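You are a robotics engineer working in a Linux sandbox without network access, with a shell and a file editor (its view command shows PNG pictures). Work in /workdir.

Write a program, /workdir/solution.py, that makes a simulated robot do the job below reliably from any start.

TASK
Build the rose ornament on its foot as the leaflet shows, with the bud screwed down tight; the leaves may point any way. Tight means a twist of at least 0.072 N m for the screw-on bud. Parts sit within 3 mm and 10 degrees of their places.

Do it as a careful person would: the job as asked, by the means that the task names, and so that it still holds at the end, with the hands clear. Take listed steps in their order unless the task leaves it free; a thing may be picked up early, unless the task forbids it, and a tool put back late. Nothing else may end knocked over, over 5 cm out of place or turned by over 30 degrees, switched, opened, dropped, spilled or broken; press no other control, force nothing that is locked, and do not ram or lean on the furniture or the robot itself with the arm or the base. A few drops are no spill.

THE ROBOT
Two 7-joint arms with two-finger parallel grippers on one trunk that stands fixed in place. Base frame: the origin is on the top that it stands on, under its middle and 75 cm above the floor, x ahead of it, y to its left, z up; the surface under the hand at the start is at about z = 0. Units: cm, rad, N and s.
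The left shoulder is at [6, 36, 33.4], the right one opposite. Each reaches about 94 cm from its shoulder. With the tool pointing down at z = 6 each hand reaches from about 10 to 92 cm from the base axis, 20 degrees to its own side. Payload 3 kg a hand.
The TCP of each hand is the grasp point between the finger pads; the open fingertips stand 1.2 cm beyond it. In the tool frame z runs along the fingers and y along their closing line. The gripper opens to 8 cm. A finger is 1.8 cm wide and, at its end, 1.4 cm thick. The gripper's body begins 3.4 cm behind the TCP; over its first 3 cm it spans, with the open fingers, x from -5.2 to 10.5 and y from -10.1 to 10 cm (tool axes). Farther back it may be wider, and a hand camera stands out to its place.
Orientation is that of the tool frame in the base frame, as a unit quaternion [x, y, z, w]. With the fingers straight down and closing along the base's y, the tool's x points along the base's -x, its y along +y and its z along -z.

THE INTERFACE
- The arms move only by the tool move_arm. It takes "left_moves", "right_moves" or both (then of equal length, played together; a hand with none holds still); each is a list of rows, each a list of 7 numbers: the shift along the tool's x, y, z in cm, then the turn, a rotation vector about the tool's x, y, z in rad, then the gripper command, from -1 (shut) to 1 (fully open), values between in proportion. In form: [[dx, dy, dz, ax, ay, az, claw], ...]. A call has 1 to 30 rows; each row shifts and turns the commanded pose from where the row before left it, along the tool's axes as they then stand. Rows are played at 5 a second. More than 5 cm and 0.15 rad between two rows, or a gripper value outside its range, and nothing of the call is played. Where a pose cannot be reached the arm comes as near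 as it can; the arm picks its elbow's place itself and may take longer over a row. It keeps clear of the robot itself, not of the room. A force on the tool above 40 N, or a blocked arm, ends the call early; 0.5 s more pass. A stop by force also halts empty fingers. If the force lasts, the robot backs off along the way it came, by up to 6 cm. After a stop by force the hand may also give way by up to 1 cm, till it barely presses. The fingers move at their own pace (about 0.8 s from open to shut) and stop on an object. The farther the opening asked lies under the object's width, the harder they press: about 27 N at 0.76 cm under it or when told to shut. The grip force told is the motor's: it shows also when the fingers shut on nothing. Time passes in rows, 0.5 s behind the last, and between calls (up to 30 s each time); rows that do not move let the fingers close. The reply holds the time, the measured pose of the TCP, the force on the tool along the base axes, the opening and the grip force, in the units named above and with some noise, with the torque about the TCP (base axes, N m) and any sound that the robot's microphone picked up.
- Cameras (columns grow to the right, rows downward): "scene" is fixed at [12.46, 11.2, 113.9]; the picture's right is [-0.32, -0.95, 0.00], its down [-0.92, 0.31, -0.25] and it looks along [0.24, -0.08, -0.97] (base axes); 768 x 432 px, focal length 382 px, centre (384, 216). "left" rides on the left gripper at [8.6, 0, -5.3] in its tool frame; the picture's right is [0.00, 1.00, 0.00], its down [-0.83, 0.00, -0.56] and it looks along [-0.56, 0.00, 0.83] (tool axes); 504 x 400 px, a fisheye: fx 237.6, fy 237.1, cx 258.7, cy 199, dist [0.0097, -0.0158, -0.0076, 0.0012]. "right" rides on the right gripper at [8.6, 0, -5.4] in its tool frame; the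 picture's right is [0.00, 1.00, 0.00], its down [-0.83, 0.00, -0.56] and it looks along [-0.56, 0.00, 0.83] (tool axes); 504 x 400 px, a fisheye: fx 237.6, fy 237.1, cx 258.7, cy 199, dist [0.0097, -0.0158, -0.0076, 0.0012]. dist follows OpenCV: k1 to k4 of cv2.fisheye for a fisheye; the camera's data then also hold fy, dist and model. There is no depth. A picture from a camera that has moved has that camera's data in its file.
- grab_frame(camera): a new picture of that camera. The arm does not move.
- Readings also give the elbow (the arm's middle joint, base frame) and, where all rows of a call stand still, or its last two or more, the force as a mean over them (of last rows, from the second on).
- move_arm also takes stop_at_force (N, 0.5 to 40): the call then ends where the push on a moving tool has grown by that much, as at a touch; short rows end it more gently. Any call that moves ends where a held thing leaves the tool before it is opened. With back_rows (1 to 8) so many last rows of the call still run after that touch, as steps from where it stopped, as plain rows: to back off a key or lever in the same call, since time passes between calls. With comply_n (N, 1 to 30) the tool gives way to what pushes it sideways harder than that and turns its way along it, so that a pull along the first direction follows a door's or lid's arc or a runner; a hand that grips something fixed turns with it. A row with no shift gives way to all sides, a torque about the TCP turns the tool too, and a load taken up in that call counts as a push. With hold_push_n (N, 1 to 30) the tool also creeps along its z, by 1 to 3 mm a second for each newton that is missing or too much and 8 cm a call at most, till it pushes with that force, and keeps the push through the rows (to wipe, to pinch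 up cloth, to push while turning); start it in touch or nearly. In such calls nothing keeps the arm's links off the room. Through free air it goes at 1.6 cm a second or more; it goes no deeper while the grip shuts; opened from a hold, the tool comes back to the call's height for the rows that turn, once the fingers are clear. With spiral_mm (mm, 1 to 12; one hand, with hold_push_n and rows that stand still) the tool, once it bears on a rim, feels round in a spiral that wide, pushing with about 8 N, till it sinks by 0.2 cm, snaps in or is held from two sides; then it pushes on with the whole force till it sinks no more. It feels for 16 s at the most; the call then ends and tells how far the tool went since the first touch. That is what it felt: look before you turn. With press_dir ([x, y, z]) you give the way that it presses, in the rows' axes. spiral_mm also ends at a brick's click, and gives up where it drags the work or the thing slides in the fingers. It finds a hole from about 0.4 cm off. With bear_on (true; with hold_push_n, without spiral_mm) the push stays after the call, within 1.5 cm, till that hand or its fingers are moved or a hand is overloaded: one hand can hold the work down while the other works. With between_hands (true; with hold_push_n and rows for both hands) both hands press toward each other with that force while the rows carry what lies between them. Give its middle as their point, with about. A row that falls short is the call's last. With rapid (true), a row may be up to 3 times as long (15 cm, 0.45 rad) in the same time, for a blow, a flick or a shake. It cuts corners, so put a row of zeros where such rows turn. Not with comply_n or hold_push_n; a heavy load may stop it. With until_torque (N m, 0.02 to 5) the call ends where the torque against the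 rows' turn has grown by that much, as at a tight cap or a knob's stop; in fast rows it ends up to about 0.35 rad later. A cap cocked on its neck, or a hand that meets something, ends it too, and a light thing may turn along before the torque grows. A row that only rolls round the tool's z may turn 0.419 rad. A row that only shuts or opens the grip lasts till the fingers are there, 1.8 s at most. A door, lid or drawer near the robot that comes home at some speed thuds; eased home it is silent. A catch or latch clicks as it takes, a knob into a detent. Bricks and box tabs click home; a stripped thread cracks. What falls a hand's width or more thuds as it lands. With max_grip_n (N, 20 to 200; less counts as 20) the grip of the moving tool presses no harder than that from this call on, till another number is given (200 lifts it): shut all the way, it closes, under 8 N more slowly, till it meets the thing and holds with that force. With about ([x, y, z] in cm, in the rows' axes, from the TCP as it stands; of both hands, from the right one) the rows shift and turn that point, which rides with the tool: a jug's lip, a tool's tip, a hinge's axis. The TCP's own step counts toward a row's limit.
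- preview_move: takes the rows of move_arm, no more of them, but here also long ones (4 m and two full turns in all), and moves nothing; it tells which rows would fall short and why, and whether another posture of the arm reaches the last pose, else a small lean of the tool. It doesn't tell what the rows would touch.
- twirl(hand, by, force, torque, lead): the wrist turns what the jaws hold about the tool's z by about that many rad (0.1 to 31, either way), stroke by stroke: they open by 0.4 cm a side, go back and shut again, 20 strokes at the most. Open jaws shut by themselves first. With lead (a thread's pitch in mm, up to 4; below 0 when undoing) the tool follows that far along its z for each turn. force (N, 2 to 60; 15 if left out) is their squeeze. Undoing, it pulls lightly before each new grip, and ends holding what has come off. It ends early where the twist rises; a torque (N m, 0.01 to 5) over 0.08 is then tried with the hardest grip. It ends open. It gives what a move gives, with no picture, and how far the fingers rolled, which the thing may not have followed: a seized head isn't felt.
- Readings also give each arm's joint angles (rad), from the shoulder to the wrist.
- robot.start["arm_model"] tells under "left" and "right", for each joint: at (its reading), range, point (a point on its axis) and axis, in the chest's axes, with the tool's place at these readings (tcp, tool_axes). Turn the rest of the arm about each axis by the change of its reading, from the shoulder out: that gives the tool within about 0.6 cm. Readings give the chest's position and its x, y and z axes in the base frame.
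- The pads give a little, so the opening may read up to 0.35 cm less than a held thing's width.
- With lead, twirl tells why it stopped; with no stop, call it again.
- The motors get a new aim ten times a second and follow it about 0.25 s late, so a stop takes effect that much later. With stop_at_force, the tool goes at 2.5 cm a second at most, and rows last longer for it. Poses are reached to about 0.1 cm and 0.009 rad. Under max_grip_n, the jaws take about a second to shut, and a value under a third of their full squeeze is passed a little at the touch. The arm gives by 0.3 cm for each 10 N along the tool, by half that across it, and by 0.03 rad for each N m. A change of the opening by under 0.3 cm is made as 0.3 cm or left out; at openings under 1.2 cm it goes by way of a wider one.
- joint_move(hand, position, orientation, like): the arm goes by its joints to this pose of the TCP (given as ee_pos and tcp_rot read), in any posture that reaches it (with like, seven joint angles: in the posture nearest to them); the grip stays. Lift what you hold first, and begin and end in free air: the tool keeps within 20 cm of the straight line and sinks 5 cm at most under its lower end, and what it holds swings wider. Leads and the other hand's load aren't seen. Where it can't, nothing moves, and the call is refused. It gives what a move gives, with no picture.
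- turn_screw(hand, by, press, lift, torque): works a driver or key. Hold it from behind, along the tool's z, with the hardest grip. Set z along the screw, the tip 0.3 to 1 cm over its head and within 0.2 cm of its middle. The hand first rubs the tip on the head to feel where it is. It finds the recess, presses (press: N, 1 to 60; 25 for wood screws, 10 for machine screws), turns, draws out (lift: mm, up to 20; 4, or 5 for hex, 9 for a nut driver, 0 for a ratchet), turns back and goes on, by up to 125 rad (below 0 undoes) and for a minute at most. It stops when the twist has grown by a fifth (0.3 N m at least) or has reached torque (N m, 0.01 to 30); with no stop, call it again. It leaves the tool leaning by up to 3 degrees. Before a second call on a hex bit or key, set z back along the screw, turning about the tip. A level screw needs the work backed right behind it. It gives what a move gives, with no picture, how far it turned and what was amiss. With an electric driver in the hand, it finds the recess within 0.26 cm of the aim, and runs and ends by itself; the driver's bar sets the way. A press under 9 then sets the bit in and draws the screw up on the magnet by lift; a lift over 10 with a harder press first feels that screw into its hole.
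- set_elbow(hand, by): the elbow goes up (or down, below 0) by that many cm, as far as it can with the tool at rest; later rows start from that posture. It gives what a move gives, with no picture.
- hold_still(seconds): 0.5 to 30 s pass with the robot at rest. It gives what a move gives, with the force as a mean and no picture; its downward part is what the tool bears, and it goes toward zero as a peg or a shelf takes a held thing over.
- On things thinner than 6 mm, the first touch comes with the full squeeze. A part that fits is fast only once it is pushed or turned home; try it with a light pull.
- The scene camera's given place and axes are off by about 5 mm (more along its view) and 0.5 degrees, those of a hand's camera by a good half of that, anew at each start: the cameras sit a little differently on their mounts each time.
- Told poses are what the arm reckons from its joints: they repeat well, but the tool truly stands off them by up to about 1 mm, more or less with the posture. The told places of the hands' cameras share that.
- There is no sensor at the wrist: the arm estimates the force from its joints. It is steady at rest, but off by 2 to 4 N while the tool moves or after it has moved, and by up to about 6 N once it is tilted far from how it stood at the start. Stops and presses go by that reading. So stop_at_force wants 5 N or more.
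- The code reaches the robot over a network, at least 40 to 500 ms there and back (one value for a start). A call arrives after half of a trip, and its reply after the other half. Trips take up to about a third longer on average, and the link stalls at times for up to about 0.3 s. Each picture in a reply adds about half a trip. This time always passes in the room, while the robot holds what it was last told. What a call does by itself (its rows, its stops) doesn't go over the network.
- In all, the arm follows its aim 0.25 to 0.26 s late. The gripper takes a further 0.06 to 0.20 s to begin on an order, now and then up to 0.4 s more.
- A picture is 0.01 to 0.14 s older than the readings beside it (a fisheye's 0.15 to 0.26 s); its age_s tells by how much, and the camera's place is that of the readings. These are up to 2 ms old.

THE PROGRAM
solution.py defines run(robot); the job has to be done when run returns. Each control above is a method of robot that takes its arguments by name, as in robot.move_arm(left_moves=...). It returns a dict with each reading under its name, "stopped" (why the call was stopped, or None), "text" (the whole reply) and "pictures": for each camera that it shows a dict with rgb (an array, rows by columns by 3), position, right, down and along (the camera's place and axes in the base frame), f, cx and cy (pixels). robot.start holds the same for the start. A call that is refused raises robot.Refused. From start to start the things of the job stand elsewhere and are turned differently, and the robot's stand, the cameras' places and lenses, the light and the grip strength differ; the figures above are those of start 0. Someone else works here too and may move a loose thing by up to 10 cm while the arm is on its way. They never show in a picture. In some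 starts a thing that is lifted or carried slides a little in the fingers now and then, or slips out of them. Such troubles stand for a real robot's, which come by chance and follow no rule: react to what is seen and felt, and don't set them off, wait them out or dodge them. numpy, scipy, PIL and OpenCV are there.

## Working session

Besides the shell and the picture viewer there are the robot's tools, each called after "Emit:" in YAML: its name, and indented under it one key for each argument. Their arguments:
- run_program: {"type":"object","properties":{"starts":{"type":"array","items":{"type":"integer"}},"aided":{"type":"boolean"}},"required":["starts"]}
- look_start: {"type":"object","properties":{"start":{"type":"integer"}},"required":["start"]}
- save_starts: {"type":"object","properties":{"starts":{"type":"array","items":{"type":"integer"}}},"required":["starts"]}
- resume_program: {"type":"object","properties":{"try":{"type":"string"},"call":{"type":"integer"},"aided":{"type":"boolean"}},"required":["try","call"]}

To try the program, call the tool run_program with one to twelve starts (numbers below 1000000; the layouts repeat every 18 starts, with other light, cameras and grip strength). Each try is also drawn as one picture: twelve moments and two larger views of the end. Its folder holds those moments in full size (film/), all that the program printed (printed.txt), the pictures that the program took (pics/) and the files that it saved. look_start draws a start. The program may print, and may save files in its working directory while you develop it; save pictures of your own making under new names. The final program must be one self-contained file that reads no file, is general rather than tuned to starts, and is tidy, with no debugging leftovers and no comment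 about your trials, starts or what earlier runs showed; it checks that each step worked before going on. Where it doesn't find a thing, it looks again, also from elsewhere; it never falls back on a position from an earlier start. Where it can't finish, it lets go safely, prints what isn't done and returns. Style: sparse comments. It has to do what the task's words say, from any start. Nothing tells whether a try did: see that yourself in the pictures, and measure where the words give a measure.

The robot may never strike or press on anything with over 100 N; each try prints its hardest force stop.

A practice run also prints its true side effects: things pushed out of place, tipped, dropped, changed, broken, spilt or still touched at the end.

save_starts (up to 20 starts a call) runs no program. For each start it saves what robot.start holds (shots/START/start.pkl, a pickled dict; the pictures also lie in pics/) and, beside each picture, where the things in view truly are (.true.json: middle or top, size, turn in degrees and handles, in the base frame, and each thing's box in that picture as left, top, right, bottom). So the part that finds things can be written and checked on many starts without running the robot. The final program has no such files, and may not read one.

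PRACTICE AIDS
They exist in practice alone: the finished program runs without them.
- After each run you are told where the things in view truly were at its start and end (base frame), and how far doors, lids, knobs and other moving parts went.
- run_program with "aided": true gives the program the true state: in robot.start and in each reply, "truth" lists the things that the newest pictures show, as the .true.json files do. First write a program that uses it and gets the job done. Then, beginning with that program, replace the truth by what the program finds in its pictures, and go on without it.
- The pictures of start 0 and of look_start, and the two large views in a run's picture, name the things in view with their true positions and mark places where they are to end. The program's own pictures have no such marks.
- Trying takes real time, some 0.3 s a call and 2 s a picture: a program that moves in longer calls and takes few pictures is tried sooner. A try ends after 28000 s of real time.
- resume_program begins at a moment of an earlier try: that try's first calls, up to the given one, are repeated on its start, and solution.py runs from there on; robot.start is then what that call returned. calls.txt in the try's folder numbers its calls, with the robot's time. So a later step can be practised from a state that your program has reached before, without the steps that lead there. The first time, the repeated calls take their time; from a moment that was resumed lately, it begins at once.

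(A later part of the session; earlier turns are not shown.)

View /workdir/m0.png

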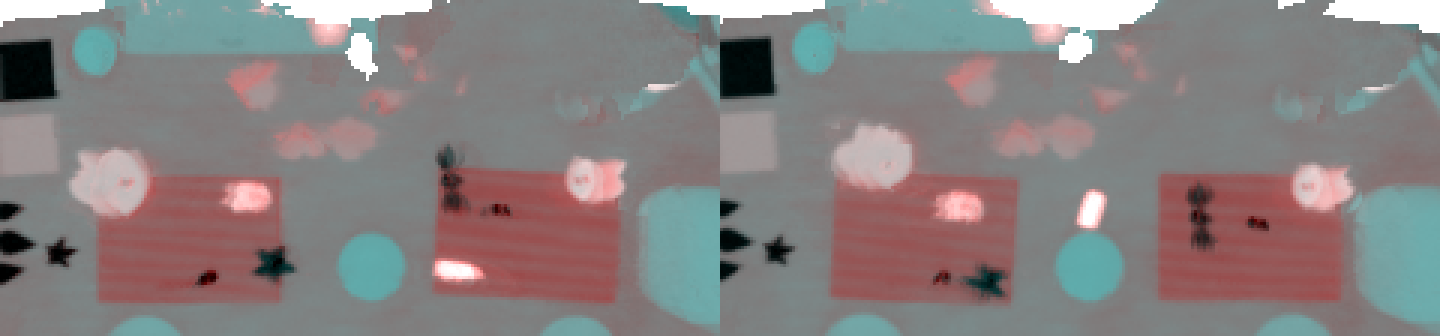

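```bash
cd /workdir && ls && wc -l src/*.py && cat src/a_geo.py src/b_kin.py src/c_cam.py src/d_rig.py
```

```text
__pycache__
ba.py
ba1.pkl
ba_init.pkl
ba_init.py
base.py
build_data.py
close.pkl
data.py
dv.py
ed.py
k_job_v1.bak
lib.py
lib_old.py
m0.png
m1.png
m2.png
mk.sh
pics
runs
shapes0.py
shots
solution.py
src
start0
t1.py
t2.py
t3.py
t4.py
t5.py
t6.py
t7.py
t_bud0.py
t_close.py
t_col.py
t_end.py
t_find.py
t_fing.py
t_fit0.py
t_kin.py
t_ov.py
t_plan.py
t_rank.py
t_show.py
t_stem0.py
t_sv.py
t_yaw.py
truth.py
truths.txt
viz.py
x_base.py
x_data.py
x_dev.py
x_hand.py
x_phys.py
x_phys2.py
x_probe.py
x_res.py
x_screw.py
x_tol.py
x_wedge.py
  101 src/a_geo.py
  101 src/b_kin.py
  126 src/c_cam.py
  180 src/d_rig.py
  157 src/e_shape.py
  167 src/f_fit.py
   32 src/g_parts.py
  119 src/h_survey.py
   93 src/i_grasp.py
  204 src/j_table.py
  417 src/k_job.py
 1697 total
import itertools
import math
from collections import Counter, namedtuple
from contextlib import suppress
from operator import itemgetter

import cv2
import numpy as np
from scipy import ndimage
from scipy.spatial import cKDTree
from scipy.spatial.transform import Rotation

X, Y, Z = np.eye(3)
DEG = math.pi / 180
FIFTH = 2 * math.pi / 5
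HANDS = ("left", "right")
first = itemgetter(0)


def other(hand):
    return HANDS[hand == "left"]


def unit(v):
    v = np.asarray(v, float)
    return v / (np.linalg.norm(v, axis=-1, keepdims=True) + 1e-12)


def rot(vector):
    return Rotation.from_rotvec(vector).as_matrix()


def rotvec(matrix):
    return Rotation.from_matrix(matrix).as_rotvec()


def pose(turn=None, at=(0, 0, 0)):
    T = np.eye(4)
    if turn is not None:
        T[:3, :3] = turn
    T[:3, 3] = at
    return T


def inv(T):
    return np.linalg.inv(T)


def apply(T, points):
    return np.asarray(points, float) @ np.swapaxes(T[..., :3, :3], -1, -2) + T[..., None, :3, 3]


def shifted(T, by):
    T = np.array(T)
    T[..., :3, 3] += by
    return T


def backed(tool, by):
    return shifted(tool, -np.asarray(by)[..., None] * tool[..., :3, 2])


def at_height(T, z):
    return shifted(T, (z - T[..., 2, 3])[..., None] * Z)


def frame(z, y):
    """Axes with the given z, and y as near to the given one as can be."""
    z = unit(z)
    x = unit(np.cross(y, z))
    return np.column_stack([x, np.cross(z, x), z])


def heading(angle):
    return np.array([math.cos(angle), math.sin(angle), 0.0])


def angle_between(a, b):
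    return math.acos(float(np.clip(unit(a) @ unit(b), -1, 1)))


def wrap(angle, period=2 * math.pi):
    return (angle + period / 2) % period - period / 2


def gap(A, B):
    return np.linalg.norm(A[:3, 3] - B[:3, 3]), np.linalg.norm(rotvec(A[:3, :3].T @ B[:3, :3]))


def blend(A, B, share):
    turn = A[:3, :3] @ rot(share * rotvec(A[:3, :3].T @ B[:3, :3]))
    return pose(turn, A[:3, 3] + share * (B[:3, 3] - A[:3, 3]))


def spiral(step, count):
    """Level offsets that cover a disc evenly, from its middle outward."""
    return [step * math.sqrt(k) * heading(2.4 * k) for k in range(1, count + 1)]


def lattice(x, y, z, step):
    return np.stack(np.meshgrid(*(np.arange(*ends, step, dtype=np.float32) for ends in (x, y, z)), indexing="ij"), -1)


class Arm:
    """Kinematics of one arm, and balls that enclose its links."""

    def __init__(self, start, hand):
        model = start["arm_model"][hand]
        chest, axes = np.array(start["chest position"]), np.array(start["chest axes"])
        self.at = np.array(model["at"])
        self.low, self.high = np.array(model["range"]).T
        self.point = np.array(model["point"]) @ axes + chest
        self.axis = unit(np.array(model["axis"]) @ axes)
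        tool_axes = np.array(model["tool_axes"]) @ axes
        self.tool = pose(frame(tool_axes[2], tool_axes[1]), np.array(model["tcp"]) @ axes + chest)
        self.shoulder = self.point[0]
        self.side = np.sign(self.shoulder[1])
        self.link, self.centre, self.radius = self._balls()

    def _balls(self):
        p, a = self.point, self.axis
        upper = unit(p[2] - p[0])
        fore = a[4] * np.sign(a[4] @ (p[4] - p[3]))
        tool = self.tool
        balls = [(0, p[0] - h * Z, r) for h, r in ((29, 10.5), (23, 9.5), (17, 9.0), (11, 9.0), (5, 9.0))]
        balls += [(0, p[0] - 27 * Z - 8 * X, 11.5)]
        balls += [(1, p[0] + s * a[1], 6.5) for s in (-7, 0, 7)]
        balls += [(2, p[0] + s * upper, 6.5) for s in (8, 16, 24)]
        balls += [(3, p[3] + s * a[3], 6.5) for s in (-5.5, 0, 5.5)]
        balls += [(4, p[4] - s * fore, 6.2) for s in (33, 27, 21)]
        balls += [(5, p[4] - s * fore - t * a[5], r) for s, t, r in ((15, 6, 4.5), (8, 8, 4.5), (0, 7, 5.5))]
        balls += [(6, p[4], 5.5)]
        balls += [(7, apply(tool, [[0, 0, -z]])[0], 5.2) for z in (25, 19, 13)]
        balls += [(7, apply(tool, [[0, y, -7]])[0], 4.0) for y in (-7, -2.5, 2.5, 7)]
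        balls += [(7, apply(tool, [[8.6, 0, -6]])[0], 2.8), (7, apply(tool, [[4, 0, -8.5]])[0], 2.5)]
        balls += [(7, apply(tool, [[0, y, -1]])[0], 2.2) for y in (-4, 0, 4)]
        return (np.array(column) for column in zip(*balls))

    def links(self, q):
        """The motion of every link from the posture in which the model was given."""
        q = np.atleast_2d(q)
        chain = [np.tile(np.eye(4), (len(q), 1, 1))]
        for j in range(7):
            step = chain[0].copy()
            K = np.cross(np.eye(3), self.axis[j])
            d = (q[:, j] - self.at[j])[:, None, None]
            step[:, :3, :3] += np.sin(d) * K + (1 - np.cos(d)) * (K @ K)
            step[:, :3, 3] = self.point[j] - step[:, :3, :3] @ self.point[j]
            chain.append(chain[-1] @ step)
        return np.stack(chain, 1)

    def tool_at(self, q):
        return self.links(q)[:, 7] @ self.tool

    def balls(self, q):
        M = self.links(q)[:, self.link]
        return np.einsum("nbij,bj->nbi", M[..., :3, :3], self.centre) + M[..., :3, 3]

    def slack(self, q):
        """Each posture's distance to the nearest end of a joint's range; the elbow needs less."""
        room = np.minimum(q - self.low, self.high - q)
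        return (room * [1, 1, 1, 2.5, 1, 1, 1]).min(-1)

    def solve(self, goals, q, rounds=45, relax=True):
        """Postures that reach the goals, found from q. Returns them and which ones got there."""
        q = np.array(q, float)
        for i in range(rounds):
            M = self.links(q)
            T = M[:, 7] @ self.tool
            axes = np.einsum("njab,jb->nja", M[:, :7, :3, :3], self.axis)
            points = np.einsum("njab,jb->nja", M[:, :7, :3, :3], self.point) + M[:, :7, :3, 3]
            turn = rotvec(goals[:, :3, :3] @ np.swapaxes(T[:, :3, :3], 1, 2))
            error = np.concatenate([(goals[:, :3, 3] - T[:, :3, 3]) / 30, turn], 1)
            J = np.swapaxes(np.concatenate([np.cross(axes, T[:, None, :3, 3] - points) / 30, axes], 2), 1, 2)
            pull = np.zeros_like(q)
            if relax and i < rounds - 8:
                pull = np.maximum(0, self.low + 0.5 - q) - np.maximum(0, q - self.high + 0.5)
                pull[:, 3] = 0
                pull[:, 2] -= 0.25 * q[:, 2]
            rest = error - np.einsum("nij,nj->ni", J, pull)
            gain = np.linalg.solve(J @ np.swapaxes(J, 1, 2) + 1e-3 * np.eye(6), rest[..., None])[..., 0]
            step = np.einsum("nij,ni->nj", J, gain) + pull
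            step *= np.minimum(1, 0.4 / (np.abs(step).max(1, keepdims=True) + 1e-9))
            q = np.clip(q + step, self.low + 0.02, self.high - 0.02)
        return q, np.abs(error).max(1) < 2e-3

    def postures(self, goals):
        """For each goal the easiest posture with the elbow up, and whether there is one."""
        goals = np.asarray(goals)
        wrist = goals[:, :3, 3] - 20 * goals[:, :3, 2] - self.shoulder
        seeds = np.tile([0, 0.1, 0, 2.1, 0, 0.9, 0], (len(goals), 3, 1)).astype(float)
        seeds[..., 0] = (np.arctan2(wrist[:, 1], wrist[:, 0]) * self.axis[0, 2])[:, None]
        seeds[..., 6] = self.low[6] + (self.high[6] - self.low[6]) * np.array([0.17, 0.5, 0.83])
        q, found = self.solve(np.repeat(goals, 3, 0), seeds.reshape(-1, 7))
        strain = np.where(found, self.strain(q), np.inf).reshape(-1, 3)
        best = strain.argmin(1)
        rows = np.arange(len(goals))
        return q.reshape(-1, 3, 7)[rows, best], np.isfinite(strain[rows, best])

    def strain(self, q):
        near_end = np.maximum(0, 0.5 - self.slack(q))
        return 8 * near_end ** 2 + 0.3 * q[:, 2] ** 2 + 0.15 * q[:, 4] ** 2 + np.maximum(0, 0.9 - q[:, 3]) ** 2


def tints(rgb):
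    logs = np.log(cv2.GaussianBlur(rgb.astype(np.float32), (0, 0), 0.7) + 3)
    return np.stack([logs[..., 0] - logs[..., 1], logs[..., 2] - logs[..., 1]], -1)


def commonest(values):
    centre = np.median(values, 0)
    for reach in (0.15, 0.08, 0.05, 0.04, 0.04, 0.04):
        apart = np.linalg.norm(values - centre, axis=1)
        centre = values[apart <= max(reach, apart.min())].mean(0)
    return centre


def ramp(values, low, high):
    return np.clip((values - low) / (high - low), 0, 1).astype(np.float32)


def sample(image, pixels):
    pixels = np.asarray(pixels, np.float32)
    flat = pixels.reshape(-1, 2)
    padded = np.zeros((-(-len(flat) // 1024) * 1024 or 1024, 2), np.float32)
    padded[:len(flat)] = flat
    out = cv2.remap(image, padded.reshape(-1, 1024, 2), None, cv2.INTER_LINEAR, borderMode=cv2.BORDER_REPLICATE)
    return out.reshape((-1,) + image.shape[2:])[:len(flat)].reshape(pixels.shape[:-1] + image.shape[2:])


# A finger as boxes: half its width, then from and to outward of the pad's face, then from and to along the tool.
FINGER = np.array([[0.9, 0.0, 1.45, -0.8, 1.2], [1.0, 0.6, 2.2, -1.8, -0.6], [1.05, 1.2, 2.65, -3.5, -1.6],
                   [1.05, 0.0, 2.65, -4.5, -3.0]])


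def finger_boxes(opening):
    boxes = []
    for half, inner, outer, back, front in FINGER:
        boxes.append([[-half, opening / 2 + inner, back], [half, opening / 2 + outer, front]])
        boxes.append([[-half, -opening / 2 - outer, back], [half, -opening / 2 - inner, front]])
    return np.array(boxes)


class View:
    """One picture of a hand's fisheye, with the camera's pose corrected for its mount."""

    def __init__(self, picture, tool, opening, mount, table_tint):
        self.rgb = np.asarray(picture["rgb"])
        self.told = pose(frame(picture["along"], picture["down"]), picture["position"])
        self.T = self.told @ mount
        self.tool, self.opening, self.table_tint = tool, opening, table_tint
        self.focal = np.array([picture["f"], picture["fy"]])
        self.middle = np.array([picture["cx"], picture["cy"]])
        self.dist = np.array(picture["dist"])
        self.size = np.array(self.rgb.shape[1::-1])
        self.smooth = cv2.GaussianBlur(self.rgb.astype(np.float32), (0, 0), 0.6)
        self._masks = {}

    @property
    def eye(self):
        return self.T[:3, 3]

    def _spread(self, theta):
        k, t = self.dist, theta * theta
        return 1 + t * (k[0] + t * (k[1] + t * (k[2] + t * k[3])))

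    def project(self, points):
        c = (np.asarray(points, float) - self.eye) @ self.T[:3, :3]
        r = np.hypot(c[..., 0], c[..., 1]) + 1e-9
        theta = np.arctan2(r, c[..., 2])
        scale = theta * self._spread(np.minimum(theta, 1.3)) / r
        return self.middle + self.focal * c[..., :2] * scale[..., None]

    def rays(self, pixels):
        d = (np.asarray(pixels, float) - self.middle) / self.focal
        r = np.linalg.norm(d, axis=-1) + 1e-9
        theta = r
        for _ in range(4):
            theta = r / self._spread(theta)
        local = np.concatenate([d * (np.sin(theta) / r)[..., None], np.cos(theta)[..., None]], -1)
        return local @ self.T[:3, :3].T

    def on_level(self, pixels, z):
        rays = self.rays(pixels)
        return self.eye + rays * ((z - self.eye[2]) / np.minimum(rays[..., 2], -1e-3))[..., None]

    def framed(self, pixels):
        inside = ((pixels > 3) & (pixels < self.size - 4)).all(-1)
        return inside & (np.linalg.norm(pixels - self.middle, axis=-1) < 0.99 * self.focal[0])

    def sees(self, points, margin=0.12):
        """Which points are in the picture and not behind the camera's own hand."""
        back = inv(self.tool)
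        eye, local = apply(back, [self.eye])[0], apply(back, points)
        boxes = np.concatenate([finger_boxes(self.opening), [[[-3.2, -10.3, -12], [2.2, 10.3, -3.6]]]])
        way = local - eye
        way[np.abs(way) < 1e-9] = 1e-9
        a = (boxes[:, 0] - margin - eye) / way[:, None]
        b = (boxes[:, 1] + margin - eye) / way[:, None]
        enter, leave = np.minimum(a, b).max(-1), np.maximum(a, b).min(-1)
        return self.framed(self.project(points)) & ~((enter < leave) & (enter < 1) & (leave > 0)).any(1)

    def mask(self, colour):
        """How much each pixel has the named colour, judged against the table's own."""
        if not self._masks:
            red, blue = np.moveaxis(tints(self.rgb) - self.table_tint, -1, 0)
            purple, pale = 0.8 * red + 0.6 * blue, 0.8 * blue - 0.6 * red
            lit = ramp(self.smooth.max(-1), 10, 22)
            plain = ramp(-np.abs(purple), -0.13, -0.08)
            pink = ramp(blue + 0.33 * red, 0.12, 0.21) * ramp(red, 0.06, 0.16) * lit
            self._masks = {"green": ramp(-purple, 0.13, 0.29) * lit,
                           "pink": pink,
                           "crimson": pink * ramp(purple, 0.3, 0.6),
                           "white": plain * ramp(pale, 0.05, 0.13) * ramp(self.smooth.max(-1), 50, 70),
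                           "wood": plain * ramp(-pale, -0.07, -0.03) * lit}
        return self._masks[colour]

    def open_pixels(self):
        """One where the picture shows the room and not the camera's own hand."""
        pixels = np.stack(np.meshgrid(*(np.arange(1.5, n, 4) for n in self.size)), -1)
        seen = self.sees(self.eye + 30 * self.rays(pixels.reshape(-1, 2)), 0.35).reshape(pixels.shape[:2])
        return cv2.resize(cv2.erode(seen.astype(np.float32), np.ones((3, 3))), tuple(map(int, self.size)))

    def covered_by(self, points):
        image = np.zeros(self.rgb.shape[:2], np.float32)
        for pixel, far in zip(self.project(points), np.linalg.norm(points - self.eye, axis=1)):
            cv2.circle(image, tuple(map(int, pixel.round())), int(3.5 + 0.4 * self.focal[0] / far), 1.0, -1)
        return image


MAST = np.array([[-2 - 0.2 * z, 0, z] for z in range(4, 110, 5)])


class Trouble(Exception):
    """A step did not go as planned."""


class Rig:
    """The robot's two arms: readings, plain moves, and planned travel among what has been seen."""

    def __init__(self, robot):
        self.robot = robot
        self.reading = robot.start
        self.arms = {hand: Arm(robot.start, hand) for hand in HANDS}
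        self.claw = dict.fromkeys(HANDS, 1.0)
        self.mount = {hand: np.eye(4) for hand in HANDS}
        self.load = dict.fromkeys(HANDS)
        self.table_tint = dict.fromkeys(HANDS)
        self.camera = {hand: inv(self.tool(hand)) @ self.view(hand, robot.start).told for hand in HANDS}
        self.obstacles = cKDTree([[0, 0, -50]])

    def tool(self, hand):
        return pose(Rotation.from_quat(self.reading[hand + "_tcp_rot"]).as_matrix(), self.reading[hand + "_ee_pos"])

    def joints(self, hand):
        return np.array(self.reading[hand + "_joint angles"])

    def opening(self, hand):
        return self.reading[hand + "_grip_width"]

    def view(self, hand, reply):
        return View(reply["pictures"][hand], self.tool(hand), self.opening(hand), self.mount[hand], self.table_tint[hand])

    def look(self, hand):
        self.reading = self.robot.hold_still(seconds=0.5)
        return self.view(hand, self.robot.grab_frame(camera=hand))

    def calibrate(self, hand, views):
        """Learns the camera's mount and the table's colour from views with open fingers."""
        places = lattice((14, 56), (-54, 54), (0, 1), 1).reshape(-1, 3)
        self.table_tint[hand] = commonest(np.concatenate(
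            [sample(tints(view.rgb), view.project(places[view.sees(places, 0.5)])) for view in views]))
        self.mount[hand] = mount_from_pads(views)
        for view in views:
            view.T, view.table_tint = view.told @ self.mount[hand], self.table_tint[hand]

    def play(self, hand, rows, **options):
        rows = [[float(v) for v in row] for row in rows]
        for i in range(0, len(rows), 30):
            self.reading = self.robot.move_arm(**{hand + "_moves": rows[i:i + 30]}, **options)
            if self.reading["stopped"]:
                return False
        return True

    def rows(self, hand, way, step):
        here, rows = self.tool(hand), []
        for goal in way:
            far, turn = gap(here, goal)
            n = max(1, math.ceil(far / step), math.ceil(turn / min(0.14, 0.05 * step + 0.02)))
            poses = [blend(here, goal, i / n) for i in range(n + 1)]
            for a, b in zip(poses, poses[1:]):
                d = inv(a) @ b
                rows.append([*d[:3, 3], *rotvec(d[:3, :3]), self.claw[hand]])
            here = goal
        return rows

    def line(self, hand, *way, step=3.0, **options):
        """Straight through the given poses. True if the last one was reached."""
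        done = self.play(hand, self.rows(hand, way, step), **options)
        far, turn = gap(self.tool(hand), way[-1])
        return done and far < 0.5 and turn < 0.05

    def jaws(self, hand, opening, **options):
        self.claw[hand] = float(np.clip(opening / 4 - 1, -1, 1))
        self.play(hand, [[0] * 6 + [self.claw[hand]]], **options)
        return self.opening(hand)

    def clearance(self, hand, q, near_work=False, alone=False):
        """The least gap of each posture to the robot itself, the table and what stands on it."""
        arm, twin = self.arms[hand], self.arms[other(hand)]
        balls, radius, link = arm.balls(q), arm.radius, arm.link
        if self.load[hand] is not None and not near_work:
            load = self.load[hand]
            balls = np.concatenate([balls, apply(arm.tool_at(q), load)], 1)
            radius, link = np.append(radius, np.full(len(load), 1.0)), np.append(link, np.full(len(load), 7))

        def between(a, ra, b, rb):
            return (np.linalg.norm(a[:, :, None] - b[:, None], axis=-1) - ra[:, None] - rb).min((1, 2))

        far, near, moving = link >= 6, link <= 2, link >= 2
        gaps = [between(balls[:, far], radius[far], balls[:, near], radius[near])]
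        others = self.rest(other(hand)) if alone else self.joints(other(hand))
        margin = np.where(twin.link == 0, -2.5, 0) + (2.0 if near_work else 4.2)
        gaps.append(between(balls[:, moving], radius[moving], twin.balls(others), twin.radius + margin))
        gaps.append(between(balls[:, moving], radius[moving], MAST[None], np.full(len(MAST), 5.0)))
        outer = (link >= 3) & ((radius > 4.2) | (not near_work))
        gaps.append((balls[:, outer, 2] - radius[outer]).min(1) - 1)
        gaps.append((self.obstacles.query(balls[:, outer], distance_upper_bound=15)[0] - radius[outer]).min(1))
        return np.min(gaps, 0)

    def _free(self, hand, a, b, least):
        n = 2 + int(np.abs(b - a).max() / 0.06)
        return self.clearance(hand, np.linspace(a, b, n)).min() >= least

    def follow(self, hand, q, way):
        """The postures that the arm passes when it goes from q straight through the poses."""
        arm, passed, good = self.arms[hand], [], np.ones(len(q), bool)
        for goals in way:
            q, found = arm.solve(goals, q, rounds=7, relax=False)
            good &= found
            passed.append(q)
        return np.stack(passed, 1), good

    def route(self, hand, goal):
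        arm, here = self.arms[hand], self.joints(hand)
        least = min(1.5, *(self.clearance(hand, [here, goal]) - 0.3))
        if self._free(hand, here, goal, least):
            return [goal]
        stops = []
        for q in (here, goal):
            T = arm.tool_at(q)[0]
            out = unit((T[:3, 3] - arm.shoulder) * [1, 1, 0])
            tries = np.array([shifted(T, max(4, z - T[2, 3]) * Z + r * out) for z in (20, 32, 42) for r in (0, 10)])
            raised, found = arm.solve(tries, np.tile(q, (len(tries), 1)), rounds=20, relax=False)
            stops.append([q] + [r for r in raised[found] if self._free(hand, q, r, least)])
        pairs = sorted(((a, b) for a in stops[0] for b in stops[1]),
                       key=lambda ab: np.abs(np.diff([here, *ab, goal], axis=0)).max(1).sum())
        for by_rest in (False, True):
            for a, b in pairs:
                way = [a, self.rest(hand, (a[6] + b[6]) / 2), b] if by_rest else [a, b]
                if all(self._free(hand, u, v, least) for u, v in zip(way, way[1:])):
                    return [q for q in way if q is not here and q is not goal] + [goal]
        rng = np.random.default_rng(0)
        tries = np.clip((here + goal) / 2 + rng.normal(0, 0.5, (400, 7)), arm.low + 0.2, arm.high - 0.2)
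        tries = tries[self.clearance(hand, tries) > 3]
        for via in sorted(tries, key=lambda q: np.abs(q - here).sum() + np.abs(q - goal).sum()):
            if self._free(hand, here, via, least) and self._free(hand, via, goal, least):
                return [via, goal]
        return None

    def rest(self, hand, roll=None):
        return np.array([-0.1, -0.75, 0, 2.2, 0, 1.45, self.joints(hand)[6] if roll is None else roll])

    def travel(self, hand, goal):
        """By the joints to a posture, on a way that is clear."""
        way = self.route(hand, goal)
        if way is None:
            raise Trouble("no clear way for the %s arm" % hand)
        for stop in way:
            here = self.joints(hand)
            n = math.ceil((np.abs(stop - here) * [1, 1, 1, 1, 0.7, 0.7, 0.3]).max() / 0.7 + 1e-6)
            for q in np.linspace(here, stop, n + 1)[1:]:
                T = self.arms[hand].tool_at(q)[0]
                try:
                    self.reading = self.robot.joint_move(
                        hand=hand, position=T[:3, 3].tolist(),
                        orientation=Rotation.from_matrix(T[:3, :3]).as_quat().tolist(), like=q.tolist())
                except self.robot.Refused as refusal:
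                    raise Trouble("the %s arm can't go there: %s" % (hand, refusal))
                if self.reading["stopped"]:
                    raise Trouble("the %s arm was stopped: %s" % (hand, self.reading["stopped"]))

    def use(self, hand):
        """Gives this hand the room: the other one goes to rest."""
        idle = other(hand)
        if np.abs(self.joints(idle) - self.rest(idle)).max() > 0.25:
            self.travel(idle, self.rest(idle))

    def aim(self, hand, target, eye, ahead=None):
        """The tool's pose with which its camera, at eye, has the target in the middle and the fingers ahead."""
        z = unit(np.subtract(target, eye))
        return pose(frame(z, z * [1, 1, 0] + Z if ahead is None else ahead), eye) @ inv(self.camera[hand])

    def effort(self, hand, q):
        """What speaks against each posture: strained joints, little room and a long way."""
        room = self.clearance(hand, q, alone=True)
        way = (np.abs(q - self.joints(hand)) * [1, 1, 1, 1, 0.7, 0.7, 0.3]).max(1)
        return np.where(room > 0.5, self.arms[hand].strain(q) + 0.15 * way + 0.3 * np.maximum(0, 2.5 - room), np.inf)
```

```bash
cd /workdir && cat src/e_shape.py src/f_fit.py src/g_parts.py
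```

```text
KINDS = {"crimson": "pink"}


def lathe(profile, sides=20, bore=None):
    """A surface of revolution from (radius, z) points; those within bore become a pentagon's flats."""
    angle = np.linspace(0, 2 * math.pi, sides + 1)
    rings = []
    for r, z in profile:
        if bore is not None and r <= bore:
            side = np.floor(angle / FIFTH + 1e-9)
            share = (angle / FIFTH - side)[:, None]
            a, b = (np.column_stack([np.cos(k * FIFTH), np.sin(k * FIFTH)]) for k in (side, side + 1))
            ring = r / math.cos(FIFTH / 2) * (a + share * (b - a))
        else:
            ring = r * np.column_stack([np.cos(angle), np.sin(angle)])
        rings.append(np.column_stack([ring, np.full(sides + 1, z)]))
    return np.array(rings)


def tube(outer, inner, height, keyed=False):
    return lathe([(inner, 0), (outer, 0), (outer, height), (inner, height), (inner, 0)], 20, inner if keyed else None)


def leaf(reach, widths, heights, sag, thickness):
    """A leaf along x, as a flat tube round its midrib."""
    across = np.array([0, 0.6, 1, 1, 0.6, 0, -0.6, -1, -1, -0.6, 0])
    lower = np.array([0, 0, 0, 1, 1, 1, 1, 1, 0, 0, 0])
    x = np.linspace(*reach, len(widths))[:, None]
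    y = np.array(widths)[:, None] * across
    z = np.polyval(np.polyfit(np.linspace(*reach, len(heights)), heights, len(heights) - 1), x)
    return np.stack(np.broadcast_arrays(x, y, z - sag * y * y - thickness * lower), -1)[:, ::-1]


def wall(curve, t):
    """Points (radius, z) and outward normals on a cup's wall, a cubic Bezier curve."""
    c, t = np.reshape(curve, (4, 2)), np.asarray(t, float)[..., None]
    point = (1 - t) ** 3 * c[0] + 3 * t * (1 - t) ** 2 * c[1] + 3 * t * t * (1 - t) * c[2] + t ** 3 * c[3]
    along = unit((1 - t) ** 2 * (c[1] - c[0]) + 2 * t * (1 - t) * (c[2] - c[1]) + t * t * (c[3] - c[2]))
    return point, along[..., ::-1] * [1, -1]


def petal(curve, outline, cupping, spiral, thickness):
    """A petal along x: up its outer face and down its inner one."""
    v = np.array([-1, -0.88, -0.66, -0.35, 0, 0.35, 0.66, 0.88, 1])
    top = np.array([*outline[::-1], 1, *outline])
    t = np.array([0, 0.25, 0.45, 0.65, 0.83, 1, 1, 0.83, 0.65, 0.45, 0.25, 0])[:, None] * top
    point, normal = wall(curve, t)
    point = point + normal * (thickness * np.repeat([0.5, -0.5], 6))[:, None, None]
    radius = point[..., 0] + t * (spiral * v - cupping * v * v)
    angle = v * (FIFTH / 2 + 0.02)
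    return np.stack([radius * np.cos(angle), radius * np.sin(angle), point[..., 1]], -1)


def round_about(patch, count, start=0.0):
    return [patch @ rot((start + 2 * math.pi * k / count) * Z).T for k in range(count)]


class Shape:
    """A triangle mesh made of grids of points, with the edges that a camera can see on it."""

    def __init__(self, patches, colour, fold=0):
        self.patches, self.colour, self.fold = patches, colour, fold
        points, faces = [], []
        for patch in patches:
            flat = patch.reshape(-1, 3)
            same = np.array([min(near) for near in cKDTree(flat).query_ball_point(flat, 1e-6)])
            index = (same + sum(map(len, points))).reshape(patch.shape[:2])
            a, b, c, d = index[:-1, :-1], index[:-1, 1:], index[1:, 1:], index[1:, :-1]
            faces += [np.stack(corners, -1).reshape(-1, 3) for corners in ((a, b, c), (a, c, d))]
            points.append(flat)
        self.points, faces = np.concatenate(points), np.concatenate(faces)
        corner = self.points[faces]
        normals = np.cross(corner[:, 1] - corner[:, 0], corner[:, 2] - corner[:, 0])
        area = np.linalg.norm(normals, axis=1) / 2
        self.faces, self.normals, area = faces[area > 1e-7], unit(normals[area > 1e-7]), area[area > 1e-7]
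        sides = {}
        for i, face in enumerate(self.faces.tolist()):
            for k in range(3):
                sides.setdefault(tuple(sorted((face[k], face[k - 1]))), []).append(i)
        ends = np.array([edge for edge, both in sides.items() if len(both) == 2])
        pairs = np.array([both for both in sides.values() if len(both) == 2])
        bend = np.einsum("ij,ij->i", self.normals[pairs[:, 0]], self.normals[pairs[:, 1]])
        ends, pairs, bend = (a[bend < 0.99999] for a in (ends, pairs, bend))
        length = np.linalg.norm(self.points[ends[:, 0]] - self.points[ends[:, 1]], axis=1)
        cuts = np.maximum(1, np.round(length / 0.3)).astype(int)
        which = np.repeat(np.arange(len(ends)), cuts)
        self.ends, self.pairs, self.sharp = ends[which], pairs[which], bend[which] < 0.2
        self.share = np.concatenate([(np.arange(n) + 0.5) / n for n in cuts])[:, None]
        self.length = (length / cuts)[which]
        self.marks = self.marks_on(self.points)
        self.telling = (np.hypot(*self.marks[:, :2].T) > 0.9) | (colour is None)
        self.along = unit(self.points[self.ends[:, 1]] - self.points[self.ends[:, 0]])
        self.middle = np.array([0, 0, (self.points[:, 2].min() + self.points[:, 2].max()) / 2])
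        self.radius = np.linalg.norm(self.points - self.middle, axis=1).max()
        rng = np.random.default_rng(0)
        picked = rng.choice(len(area), int(40 * area.sum()), p=area / area.sum())
        cloud = np.einsum("nk,nkj->nj", rng.dirichlet([1, 1, 1], len(picked)), self.points[self.faces[picked]])
        cloud = np.concatenate([self.marks[self.sharp], cloud])
        self.cloud = cloud[np.sort(np.unique(np.round(cloud / 0.3), axis=0, return_index=True)[1])]

    def marks_on(self, points):
        return points[self.ends[:, 0]] * (1 - self.share) + points[self.ends[:, 1]] * self.share

    def meets(self, T, eye, rays):
        toward = apply(T, [self.middle])[0] - eye
        return bool((np.linalg.norm(np.cross(rays, toward), axis=1) < self.radius).any())

    def depth(self, eye, rays):
        """How far each ray from the eye goes till it meets the shape."""
        corner = self.points[self.faces] - eye
        height = np.einsum("ij,ij->i", corner[:, 0], self.normals)
        front = height < 0
        corner, rays = corner[front].astype(np.float32), rays.astype(np.float32)
        hit = np.ones((len(rays), len(corner)), bool)
        for k in range(3):
            hit &= rays @ np.cross(corner[:, k], corner[:, k - 1] - corner[:, k]).T >= 0
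        ray, face = np.nonzero(hit)
        out = np.full(len(rays), np.inf)
        slope = np.einsum("ij,ij->i", rays[ray], self.normals[front][face])
        np.minimum.at(out, ray, height[front][face] / np.minimum(slope, -1e-9))
        return out

    def edges(self, view, T, inner, hiding=()):
        """The marks on visible edges: their pixels and normals, which of them have to show, how much each
        should stand against another colour, and their weights. Close by, finer edges count and colours less."""
        eye = apply(inv(T), [view.eye])[0]
        close = inner and np.linalg.norm(eye - self.middle) < 16
        facing = np.einsum("nkj,nj->nk", self.normals[self.pairs], eye - self.marks) > 0
        rim = facing[:, 0] != facing[:, 1]
        index = np.flatnonzero(rim | (self.sharp & facing[:, 0]) if inner else rim)
        points = apply(T, self.marks[index])
        seen = view.sees(points) & (self.telling[index] | close)
        index, points = index[seen], points[seen]
        pixels = view.project(points)
        tangent = (view.project(points + 0.01 * self.along[index] @ T[:3, :3].T) - pixels) / 0.01
        normal = unit(tangent[:, ::-1] * [1, -1])
        faces = self.faces[self.pairs[index, facing[index, 1].astype(int)]]
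        toward = view.project(apply(T, self.points[faces].mean(1))) - pixels
        normal *= -np.sign(np.einsum("ij,ij->i", normal, toward))[:, None]
        rays = view.rays(pixels + 0.6 * normal)
        far = np.linalg.norm(points - view.eye, axis=1)
        behind = self.depth(eye, rays @ T[:3, :3]) - far
        outline = np.isinf(behind)
        keep = outline | (behind > np.where(rim[index], 0.4, -0.15)) if inner else outline.copy()
        contrast = outline.copy()
        for shape, U in hiding:
            if not shape.meets(U, view.eye, rays):
                continue
            beyond = shape.depth(apply(inv(U), [view.eye])[0], rays @ U[:3, :3]) - far
            keep &= beyond > -0.15
            contrast &= np.isinf(beyond) | (KINDS.get(shape.colour, shape.colour) != KINDS.get(self.colour, self.colour))
        weight = np.minimum(1, np.linalg.norm(tangent, axis=1) * self.length[index] / 4)
        keep &= (weight > 0.03) & (contrast | inner)
        due = outline | (rim[index] & close)
        return index[keep], pixels[keep], normal[keep], due[keep], contrast[keep] * (0.6 if close else 1), weight[keep]


BOARD = 0.9
# How far a pose may be off: along x, y and z, then about them.
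FLAT = (4, 4, 0.02, 0.008, 0.008, 1.2)
LOOSE = (4, 4, 4, 1.2, 1.2, 1.2)
KNOWN = (0.12, 0.12, 0.12, 0.025, 0.025, 0.025)
THREADED = (0.1, 0.1, 1, 0.03, 0.03, 0.4)
SLIDING = (4, 4, 0.004, 0.001, 0.001, 0.001)


def find_edges(view, colour, pixels, normals, contrast, reach):
    """Where along each normal the picture has the edge, and how sure that is."""
    step = 0.5 if reach < 6 else 1.0
    pad = int(2 / step)
    offsets = np.arange(-int(reach / step) - pad, int(reach / step) + pad + 1) * step
    places = pixels[:, None] + offsets[:, None] * normals[:, None]
    side = normals[:, None, ::-1] * [0.8, -0.8]
    profile = sum(sample(view.smooth, places + k * side) for k in (-1, 0, 1)) / 3
    slope = np.linalg.norm(profile[:, 2:] - profile[:, :-2], axis=-1)[:, pad - 1:len(offsets) - pad - 1] / (2 * step)
    level = np.linalg.norm(profile, axis=-1)[:, pad:-pad] + 60
    strength = slope / (slope + 0.04 * level)
    if colour is not None:
        inside = sample(view.mask(colour), places)
        change = np.clip(inside[:, :-2 * pad] - inside[:, 2 * pad:], 0, 1)
        strength *= 0.7 + contrast[:, None] * (change - 0.7)
    offsets = offsets[pad:-pad]
    peak = np.zeros(slope.shape, bool)
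    peak[:, 1:-1] = (slope[:, 1:-1] >= slope[:, :-2]) & (slope[:, 1:-1] > slope[:, 2:])
    best = (strength * peak * np.exp(-(offsets / reach) ** 2)).argmax(1).clip(1, len(offsets) - 2)
    rows = np.arange(len(best))
    a, b, c = (slope[rows, best + k] for k in (-1, 0, 1))
    shift = np.clip(0.5 * (a - c) / np.minimum(a - 2 * b + c, -1e-6), -1, 1)
    return offsets[best] + step * shift, ramp((strength * peak)[rows, best], 0.08, 0.45)


def nudged(T, about, by):
    """T shifted by by[:3] and turned by by[3:] about a point of the body."""
    centre = apply(T, [about])[0]
    turn = rot(by[3:])
    return pose(turn @ T[:3, :3], centre + by[:3] + turn @ (T[:3, 3] - centre))


def fit(shape, T, views, reaches, spread, hiding=(), riders=()):
    """Moves the shape, and those that ride on it, until their edges lie on the edges in the views.

    Returns the pose and the share of the outline that matched."""
    moved, stiffness, score = np.zeros(6), np.diag(16 / np.square(spread)), 0.0
    for reach in reaches:
        centre = apply(T, [shape.middle])[0]
        bodies = [(shape, T)] + [(rider, T @ offset) for rider, offset in riders]
        terms = []
        for view, (body, U) in itertools.product(views, bodies):
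            before = [both for both in bodies if both[0] is not body] + list(hiding)
            index, pixels, normals, due, contrast, weight = body.edges(view, U, reach <= 3, before)
            if len(index) < 4:
                continue
            offset, sure = find_edges(view, body.colour, pixels, normals, contrast, reach)
            points = apply(U, body.marks[index])
            d = np.stack([np.einsum("ij,ij->i", view.project(points + 0.01 * e) - pixels, normals) / 0.01
                          for e in (X, Y, Z)], 1)
            terms.append((np.concatenate([d, np.cross(points - centre, d)], 1), offset, weight * sure, weight * due))
        if not terms:
            return T, 0.0
        J, e, w, n = (np.concatenate(column) for column in zip(*terms))
        by = np.zeros(6)
        for scale in (0.6, 0.3, 0.2):
            W = J.T * (w / (1 + ((e - J @ by) / max(0.5, scale * reach)) ** 2))
            by = np.linalg.solve(W @ J + stiffness, W @ e - stiffness @ moved)
        moved += by
        T = nudged(T, shape.middle, by)
        slack = np.maximum(1.3, 0.07 * np.linalg.norm(J[:, :3], axis=1))
        good = (w > 0) * np.exp(-((e - J @ by) / slack) ** 2)
        score = float(n @ good / (n.sum() + 2))
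    return T, score


def colour_match(shape, T, views, hiding=()):
    """How much more of the shape's colour the views show just within its outline than just without."""
    steps, weights = [[0]], [[2]]
    for view in views:
        _, pixels, normals, _, contrast, weight = shape.edges(view, T, False, hiding)
        inside, outside = (sample(view.mask(shape.colour), pixels + k * normals) for k in (-2, 3))
        steps.append(np.clip(inside - outside, 0, 1))
        weights.append(weight * contrast)
    return float(np.average(np.concatenate(steps), weights=np.concatenate(weights)))


def levelled(shape, T, floor):
    """The nearest pose in which the shape stands or lies squarely on the floor."""
    axis = T[:3, 2]
    level = np.sign(axis[2]) * Z if abs(axis[2]) > 0.7 else unit(axis * [1, 1, 0])
    U = nudged(T, shape.middle, np.concatenate([np.zeros(3), angle_between(axis, level) * unit(np.cross(axis, level))]))
    return shifted(U, (floor - apply(U, shape.points)[:, 2].min()) * Z)


def settle(shape, T, views, reaches, hiding=()):
    """Fits a loose part as lying flat on the table or on a board, or else as leaning. Returns a score and the pose."""
    def judged(start, spread, handicap):
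        U, score = fit(shape, start, views, reaches, spread, hiding)
        return (score + colour_match(shape, U, views, hiding)) / 2 - handicap, U

    flat = max((judged(levelled(shape, T, floor), FLAT, 0) for floor in (0, BOARD)), key=first)
    return max(flat, *(judged(start, LOOSE, 0.03) for start in (T, flat[1])), key=first)


def mount_from_pads(views):
    """Where a hand's camera sits on its mount, from where it sees the open fingers' dark pads."""
    view = views[0]
    grey = np.log(np.mean([each.smooth.sum(-1) for each in views], 0) + 30)
    face, back = view.opening / 2, view.opening / 2 + 0.9
    corners = np.array([[0.9, face, 0.95], [0.9, back, 0.95], [0.9, back, -0.5], [-0.92, back, -0.5], [-0.92, face, -0.5]])
    share = np.linspace(0.15, 0.85, 8)[:, None]
    marks = np.concatenate([a + share * (b - a) for a, b in zip(corners, corners[1:])])
    along = np.repeat(unit(np.diff(corners, axis=0)), 8, 0)
    marks = apply(view.tool, np.concatenate([marks, marks * [1, -1, 1]]))
    along = np.concatenate([along, along * [-1, 1, -1]]) @ view.tool[:3, :3].T
    pixels = view.project(marks)
    normals = unit((view.project(marks + 0.01 * along) - pixels)[:, ::-1] * [1, -1])
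    normals *= np.sign(((pixels - view.project(marks.reshape(2, -1, 3).mean(1)).repeat(32, 0)) * normals).sum())
    best = np.zeros(3)
    for step, reach in ((0.2, 3), (0.06, 1.5), (0.015, 0.8)):
        tries = best + step * lattice((-6, 7), (-6, 7), (-6, 7), 1).reshape(-1, 3)
        pixels = view.project(marks - tries[:, None] @ view.T[:3, :3].T)
        score = np.minimum(sample(grey, pixels + reach * normals) - sample(grey, pixels - reach * normals), 0.6).mean(1)
        best = np.average(tries, 0, np.exp((score - score.max()) / 0.01))
    return pose(None, best)


def stem_yaw(views, foot, low):
    """The turn of the five-sided stem above the given height, from where its corners show."""
    yaws, radius = np.arange(72) * DEG, 0.78
    across, shifts = np.arange(-44, 45) * 0.025, np.arange(-6, 7) * 0.02
    zones = [across < -0.7, np.abs(across) < 0.7, across > 0.7]
    total = np.zeros(len(yaws))
    for view in views:
        toward = (view.eye - foot) * [1, 1, 0]
        far, side = np.linalg.norm(toward), np.cross(Z, unit(toward))
        angle = yaws[:, None] + np.arange(5) * FIFTH - math.atan2(toward[1], toward[0])
        corners = radius * np.sin(angle) * far / (far - radius * np.cos(angle)) + shifts[:, None, None]
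        seen = far * np.cos(np.maximum(np.abs(wrap(angle)) - FIFTH / 2, 0)) > radius * math.cos(FIFTH / 2)
        votes = np.zeros((len(shifts), len(yaws)))
        for top in np.arange(15.2, low + 1.9, -2):
            axis = foot + np.arange(top - 2, top, 0.1)[:, None] * Z
            if not view.sees(axis, 0.9).all():
                continue
            strip = np.log(sample(view.smooth, view.project(axis[:, None] + across[:, None] * side)) + 20)
            slope = np.median(np.gradient(strip, axis=1), 0)
            blur = np.linalg.norm(axis[10] - view.eye) / view.focal[0]
            basis = np.exp(-0.5 * ((across - corners[..., None]) / blur) ** 2) * seen[..., None]
            basis = np.concatenate([basis, np.broadcast_to(zones, basis.shape[:2] + (3, len(across)))], 2)
            along = basis @ slope
            explained = (along * np.linalg.solve(basis @ np.swapaxes(basis, 2, 3) + 0.05 * np.eye(8), along)).sum((2, 3))
            votes -= np.log(1.02 * (slope ** 2).sum() - explained + 1e-9)
        total += votes.max(0)
    return yaws[total.argmax()]


def smooth_end(T, views):
    """Above zero where the views show the bud's plain lower end at the origin of T, below for its ringed top."""
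    rings = np.array([r * heading(a) for r in (0.6, 0.75, 0.9) for a in np.arange(0, 6.2, 0.2)])
    points, evidence = apply(T, rings), 0.0
    for view in views:
        if unit(T[:3, 3] - view.eye) @ T[:3, 2] > 0.3 and view.sees(points).all():
            low, high = np.percentile(np.log(sample(view.smooth[..., 0], view.project(points)) + 5), [15, 85])
            evidence += np.clip(0.27 - (high - low), -0.2, 0.2)
    return evidence


def cup_shape(curve, phase):
    petals = round_about(petal(curve, (0.97, 0.895, 0.79, 0.7), 0.0, 0.145, 0.24), 5, phase)
    return Shape([tube(1.47, 0.665, 1.19, True)] + petals, "pink", 5)


# The parts in the leaflet's order, each with the height at which its underside belongs.
SEAT = {"long sleeve": 2.8, "leaf collar": 6.8, "short sleeve": 8.6, "sepal star": 11.1,
        "large cup": 12.7, "medium cup": 13.87, "small cup": 15.05, "bud": 16.27}
# Where the stem's five flats end, where the bud stands before it is screwed on, and where the stem ends.
SHOULDER, STUD, STEM_TOP = 15.63, 17.0, 17.5
WALLS = {"large cup": (1.1, 0.15, 5.17, -0.18, 4.52, 2.96, 5.99, 4.47),
         "medium cup": (1.1, 0.15, 4.04, 0.04, 3.19, 2.66, 4.44, 4.36),
         "small cup": (1.1, 0.15, 2.85, -0.04, 2.31, 2.28, 2.94, 4.05)}
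SHAPES = {
    "long sleeve": Shape([tube(1.14, 0.845, 3.96)], "green"),
    "leaf collar": Shape([tube(1.3, 0.84, 1.75)] + round_about(leaf(
        (1.0, 6.79), (0.09, 0.84, 1.4, 1.63, 1.5, 1.1, 0.54, 0.02), (0.51, 1.54, 1.94, 1.59), -0.03, 0.23), 2), "green", 2),
    "short sleeve": Shape([tube(1.14, 0.845, 2.46)], "green"),
    "sepal star": Shape([tube(1.56, 0.66, 1.57, True)] + round_about(leaf(
        (1.45, 3.95), (0.12, 0.62, 0.84, 0.75, 0.41, 0.02), (1.05, 1.28, 1.15), -0.05, 0.26), 5, FIFTH / 2), "green", 5),
    "large cup": cup_shape(WALLS["large cup"], 0),
    "medium cup": cup_shape(WALLS["medium cup"], FIFTH / 2),
    "small cup": cup_shape(WALLS["small cup"], 0),
    "bud": Shape([lathe([(0, 1), (0.43, 1), (0.43, 0), (1.22, 0), (1.5, 0.59), (1.55, 1.2), (1.6, 2.2), (1.62, 3.4),
                         (1.56, 4.7), (1.31, 6.04), (1.1, 6.04), (1.1, 4), (0.72, 4), (0.72, 6.3), (0.48, 6.3), (0.48, 4),
                         (0, 4)], 30)], "crimson"),
    "foot": Shape([lathe([(5.56, 0), (5.56, 0.55), (5.34, 1.46), (4.64, 1.86), (2.5, 1.9), (0, 2)], 40)], "white"),
    "stem": Shape([lathe([(0.635, 2.8), (0.635, SHOULDER), (0, SHOULDER)], 5, 0.635),
                   lathe([(0.63, SHOULDER), (0.35, 16.44), (0.35, 17.44), (0, 17.44)], 12)], None, 5),
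}
```

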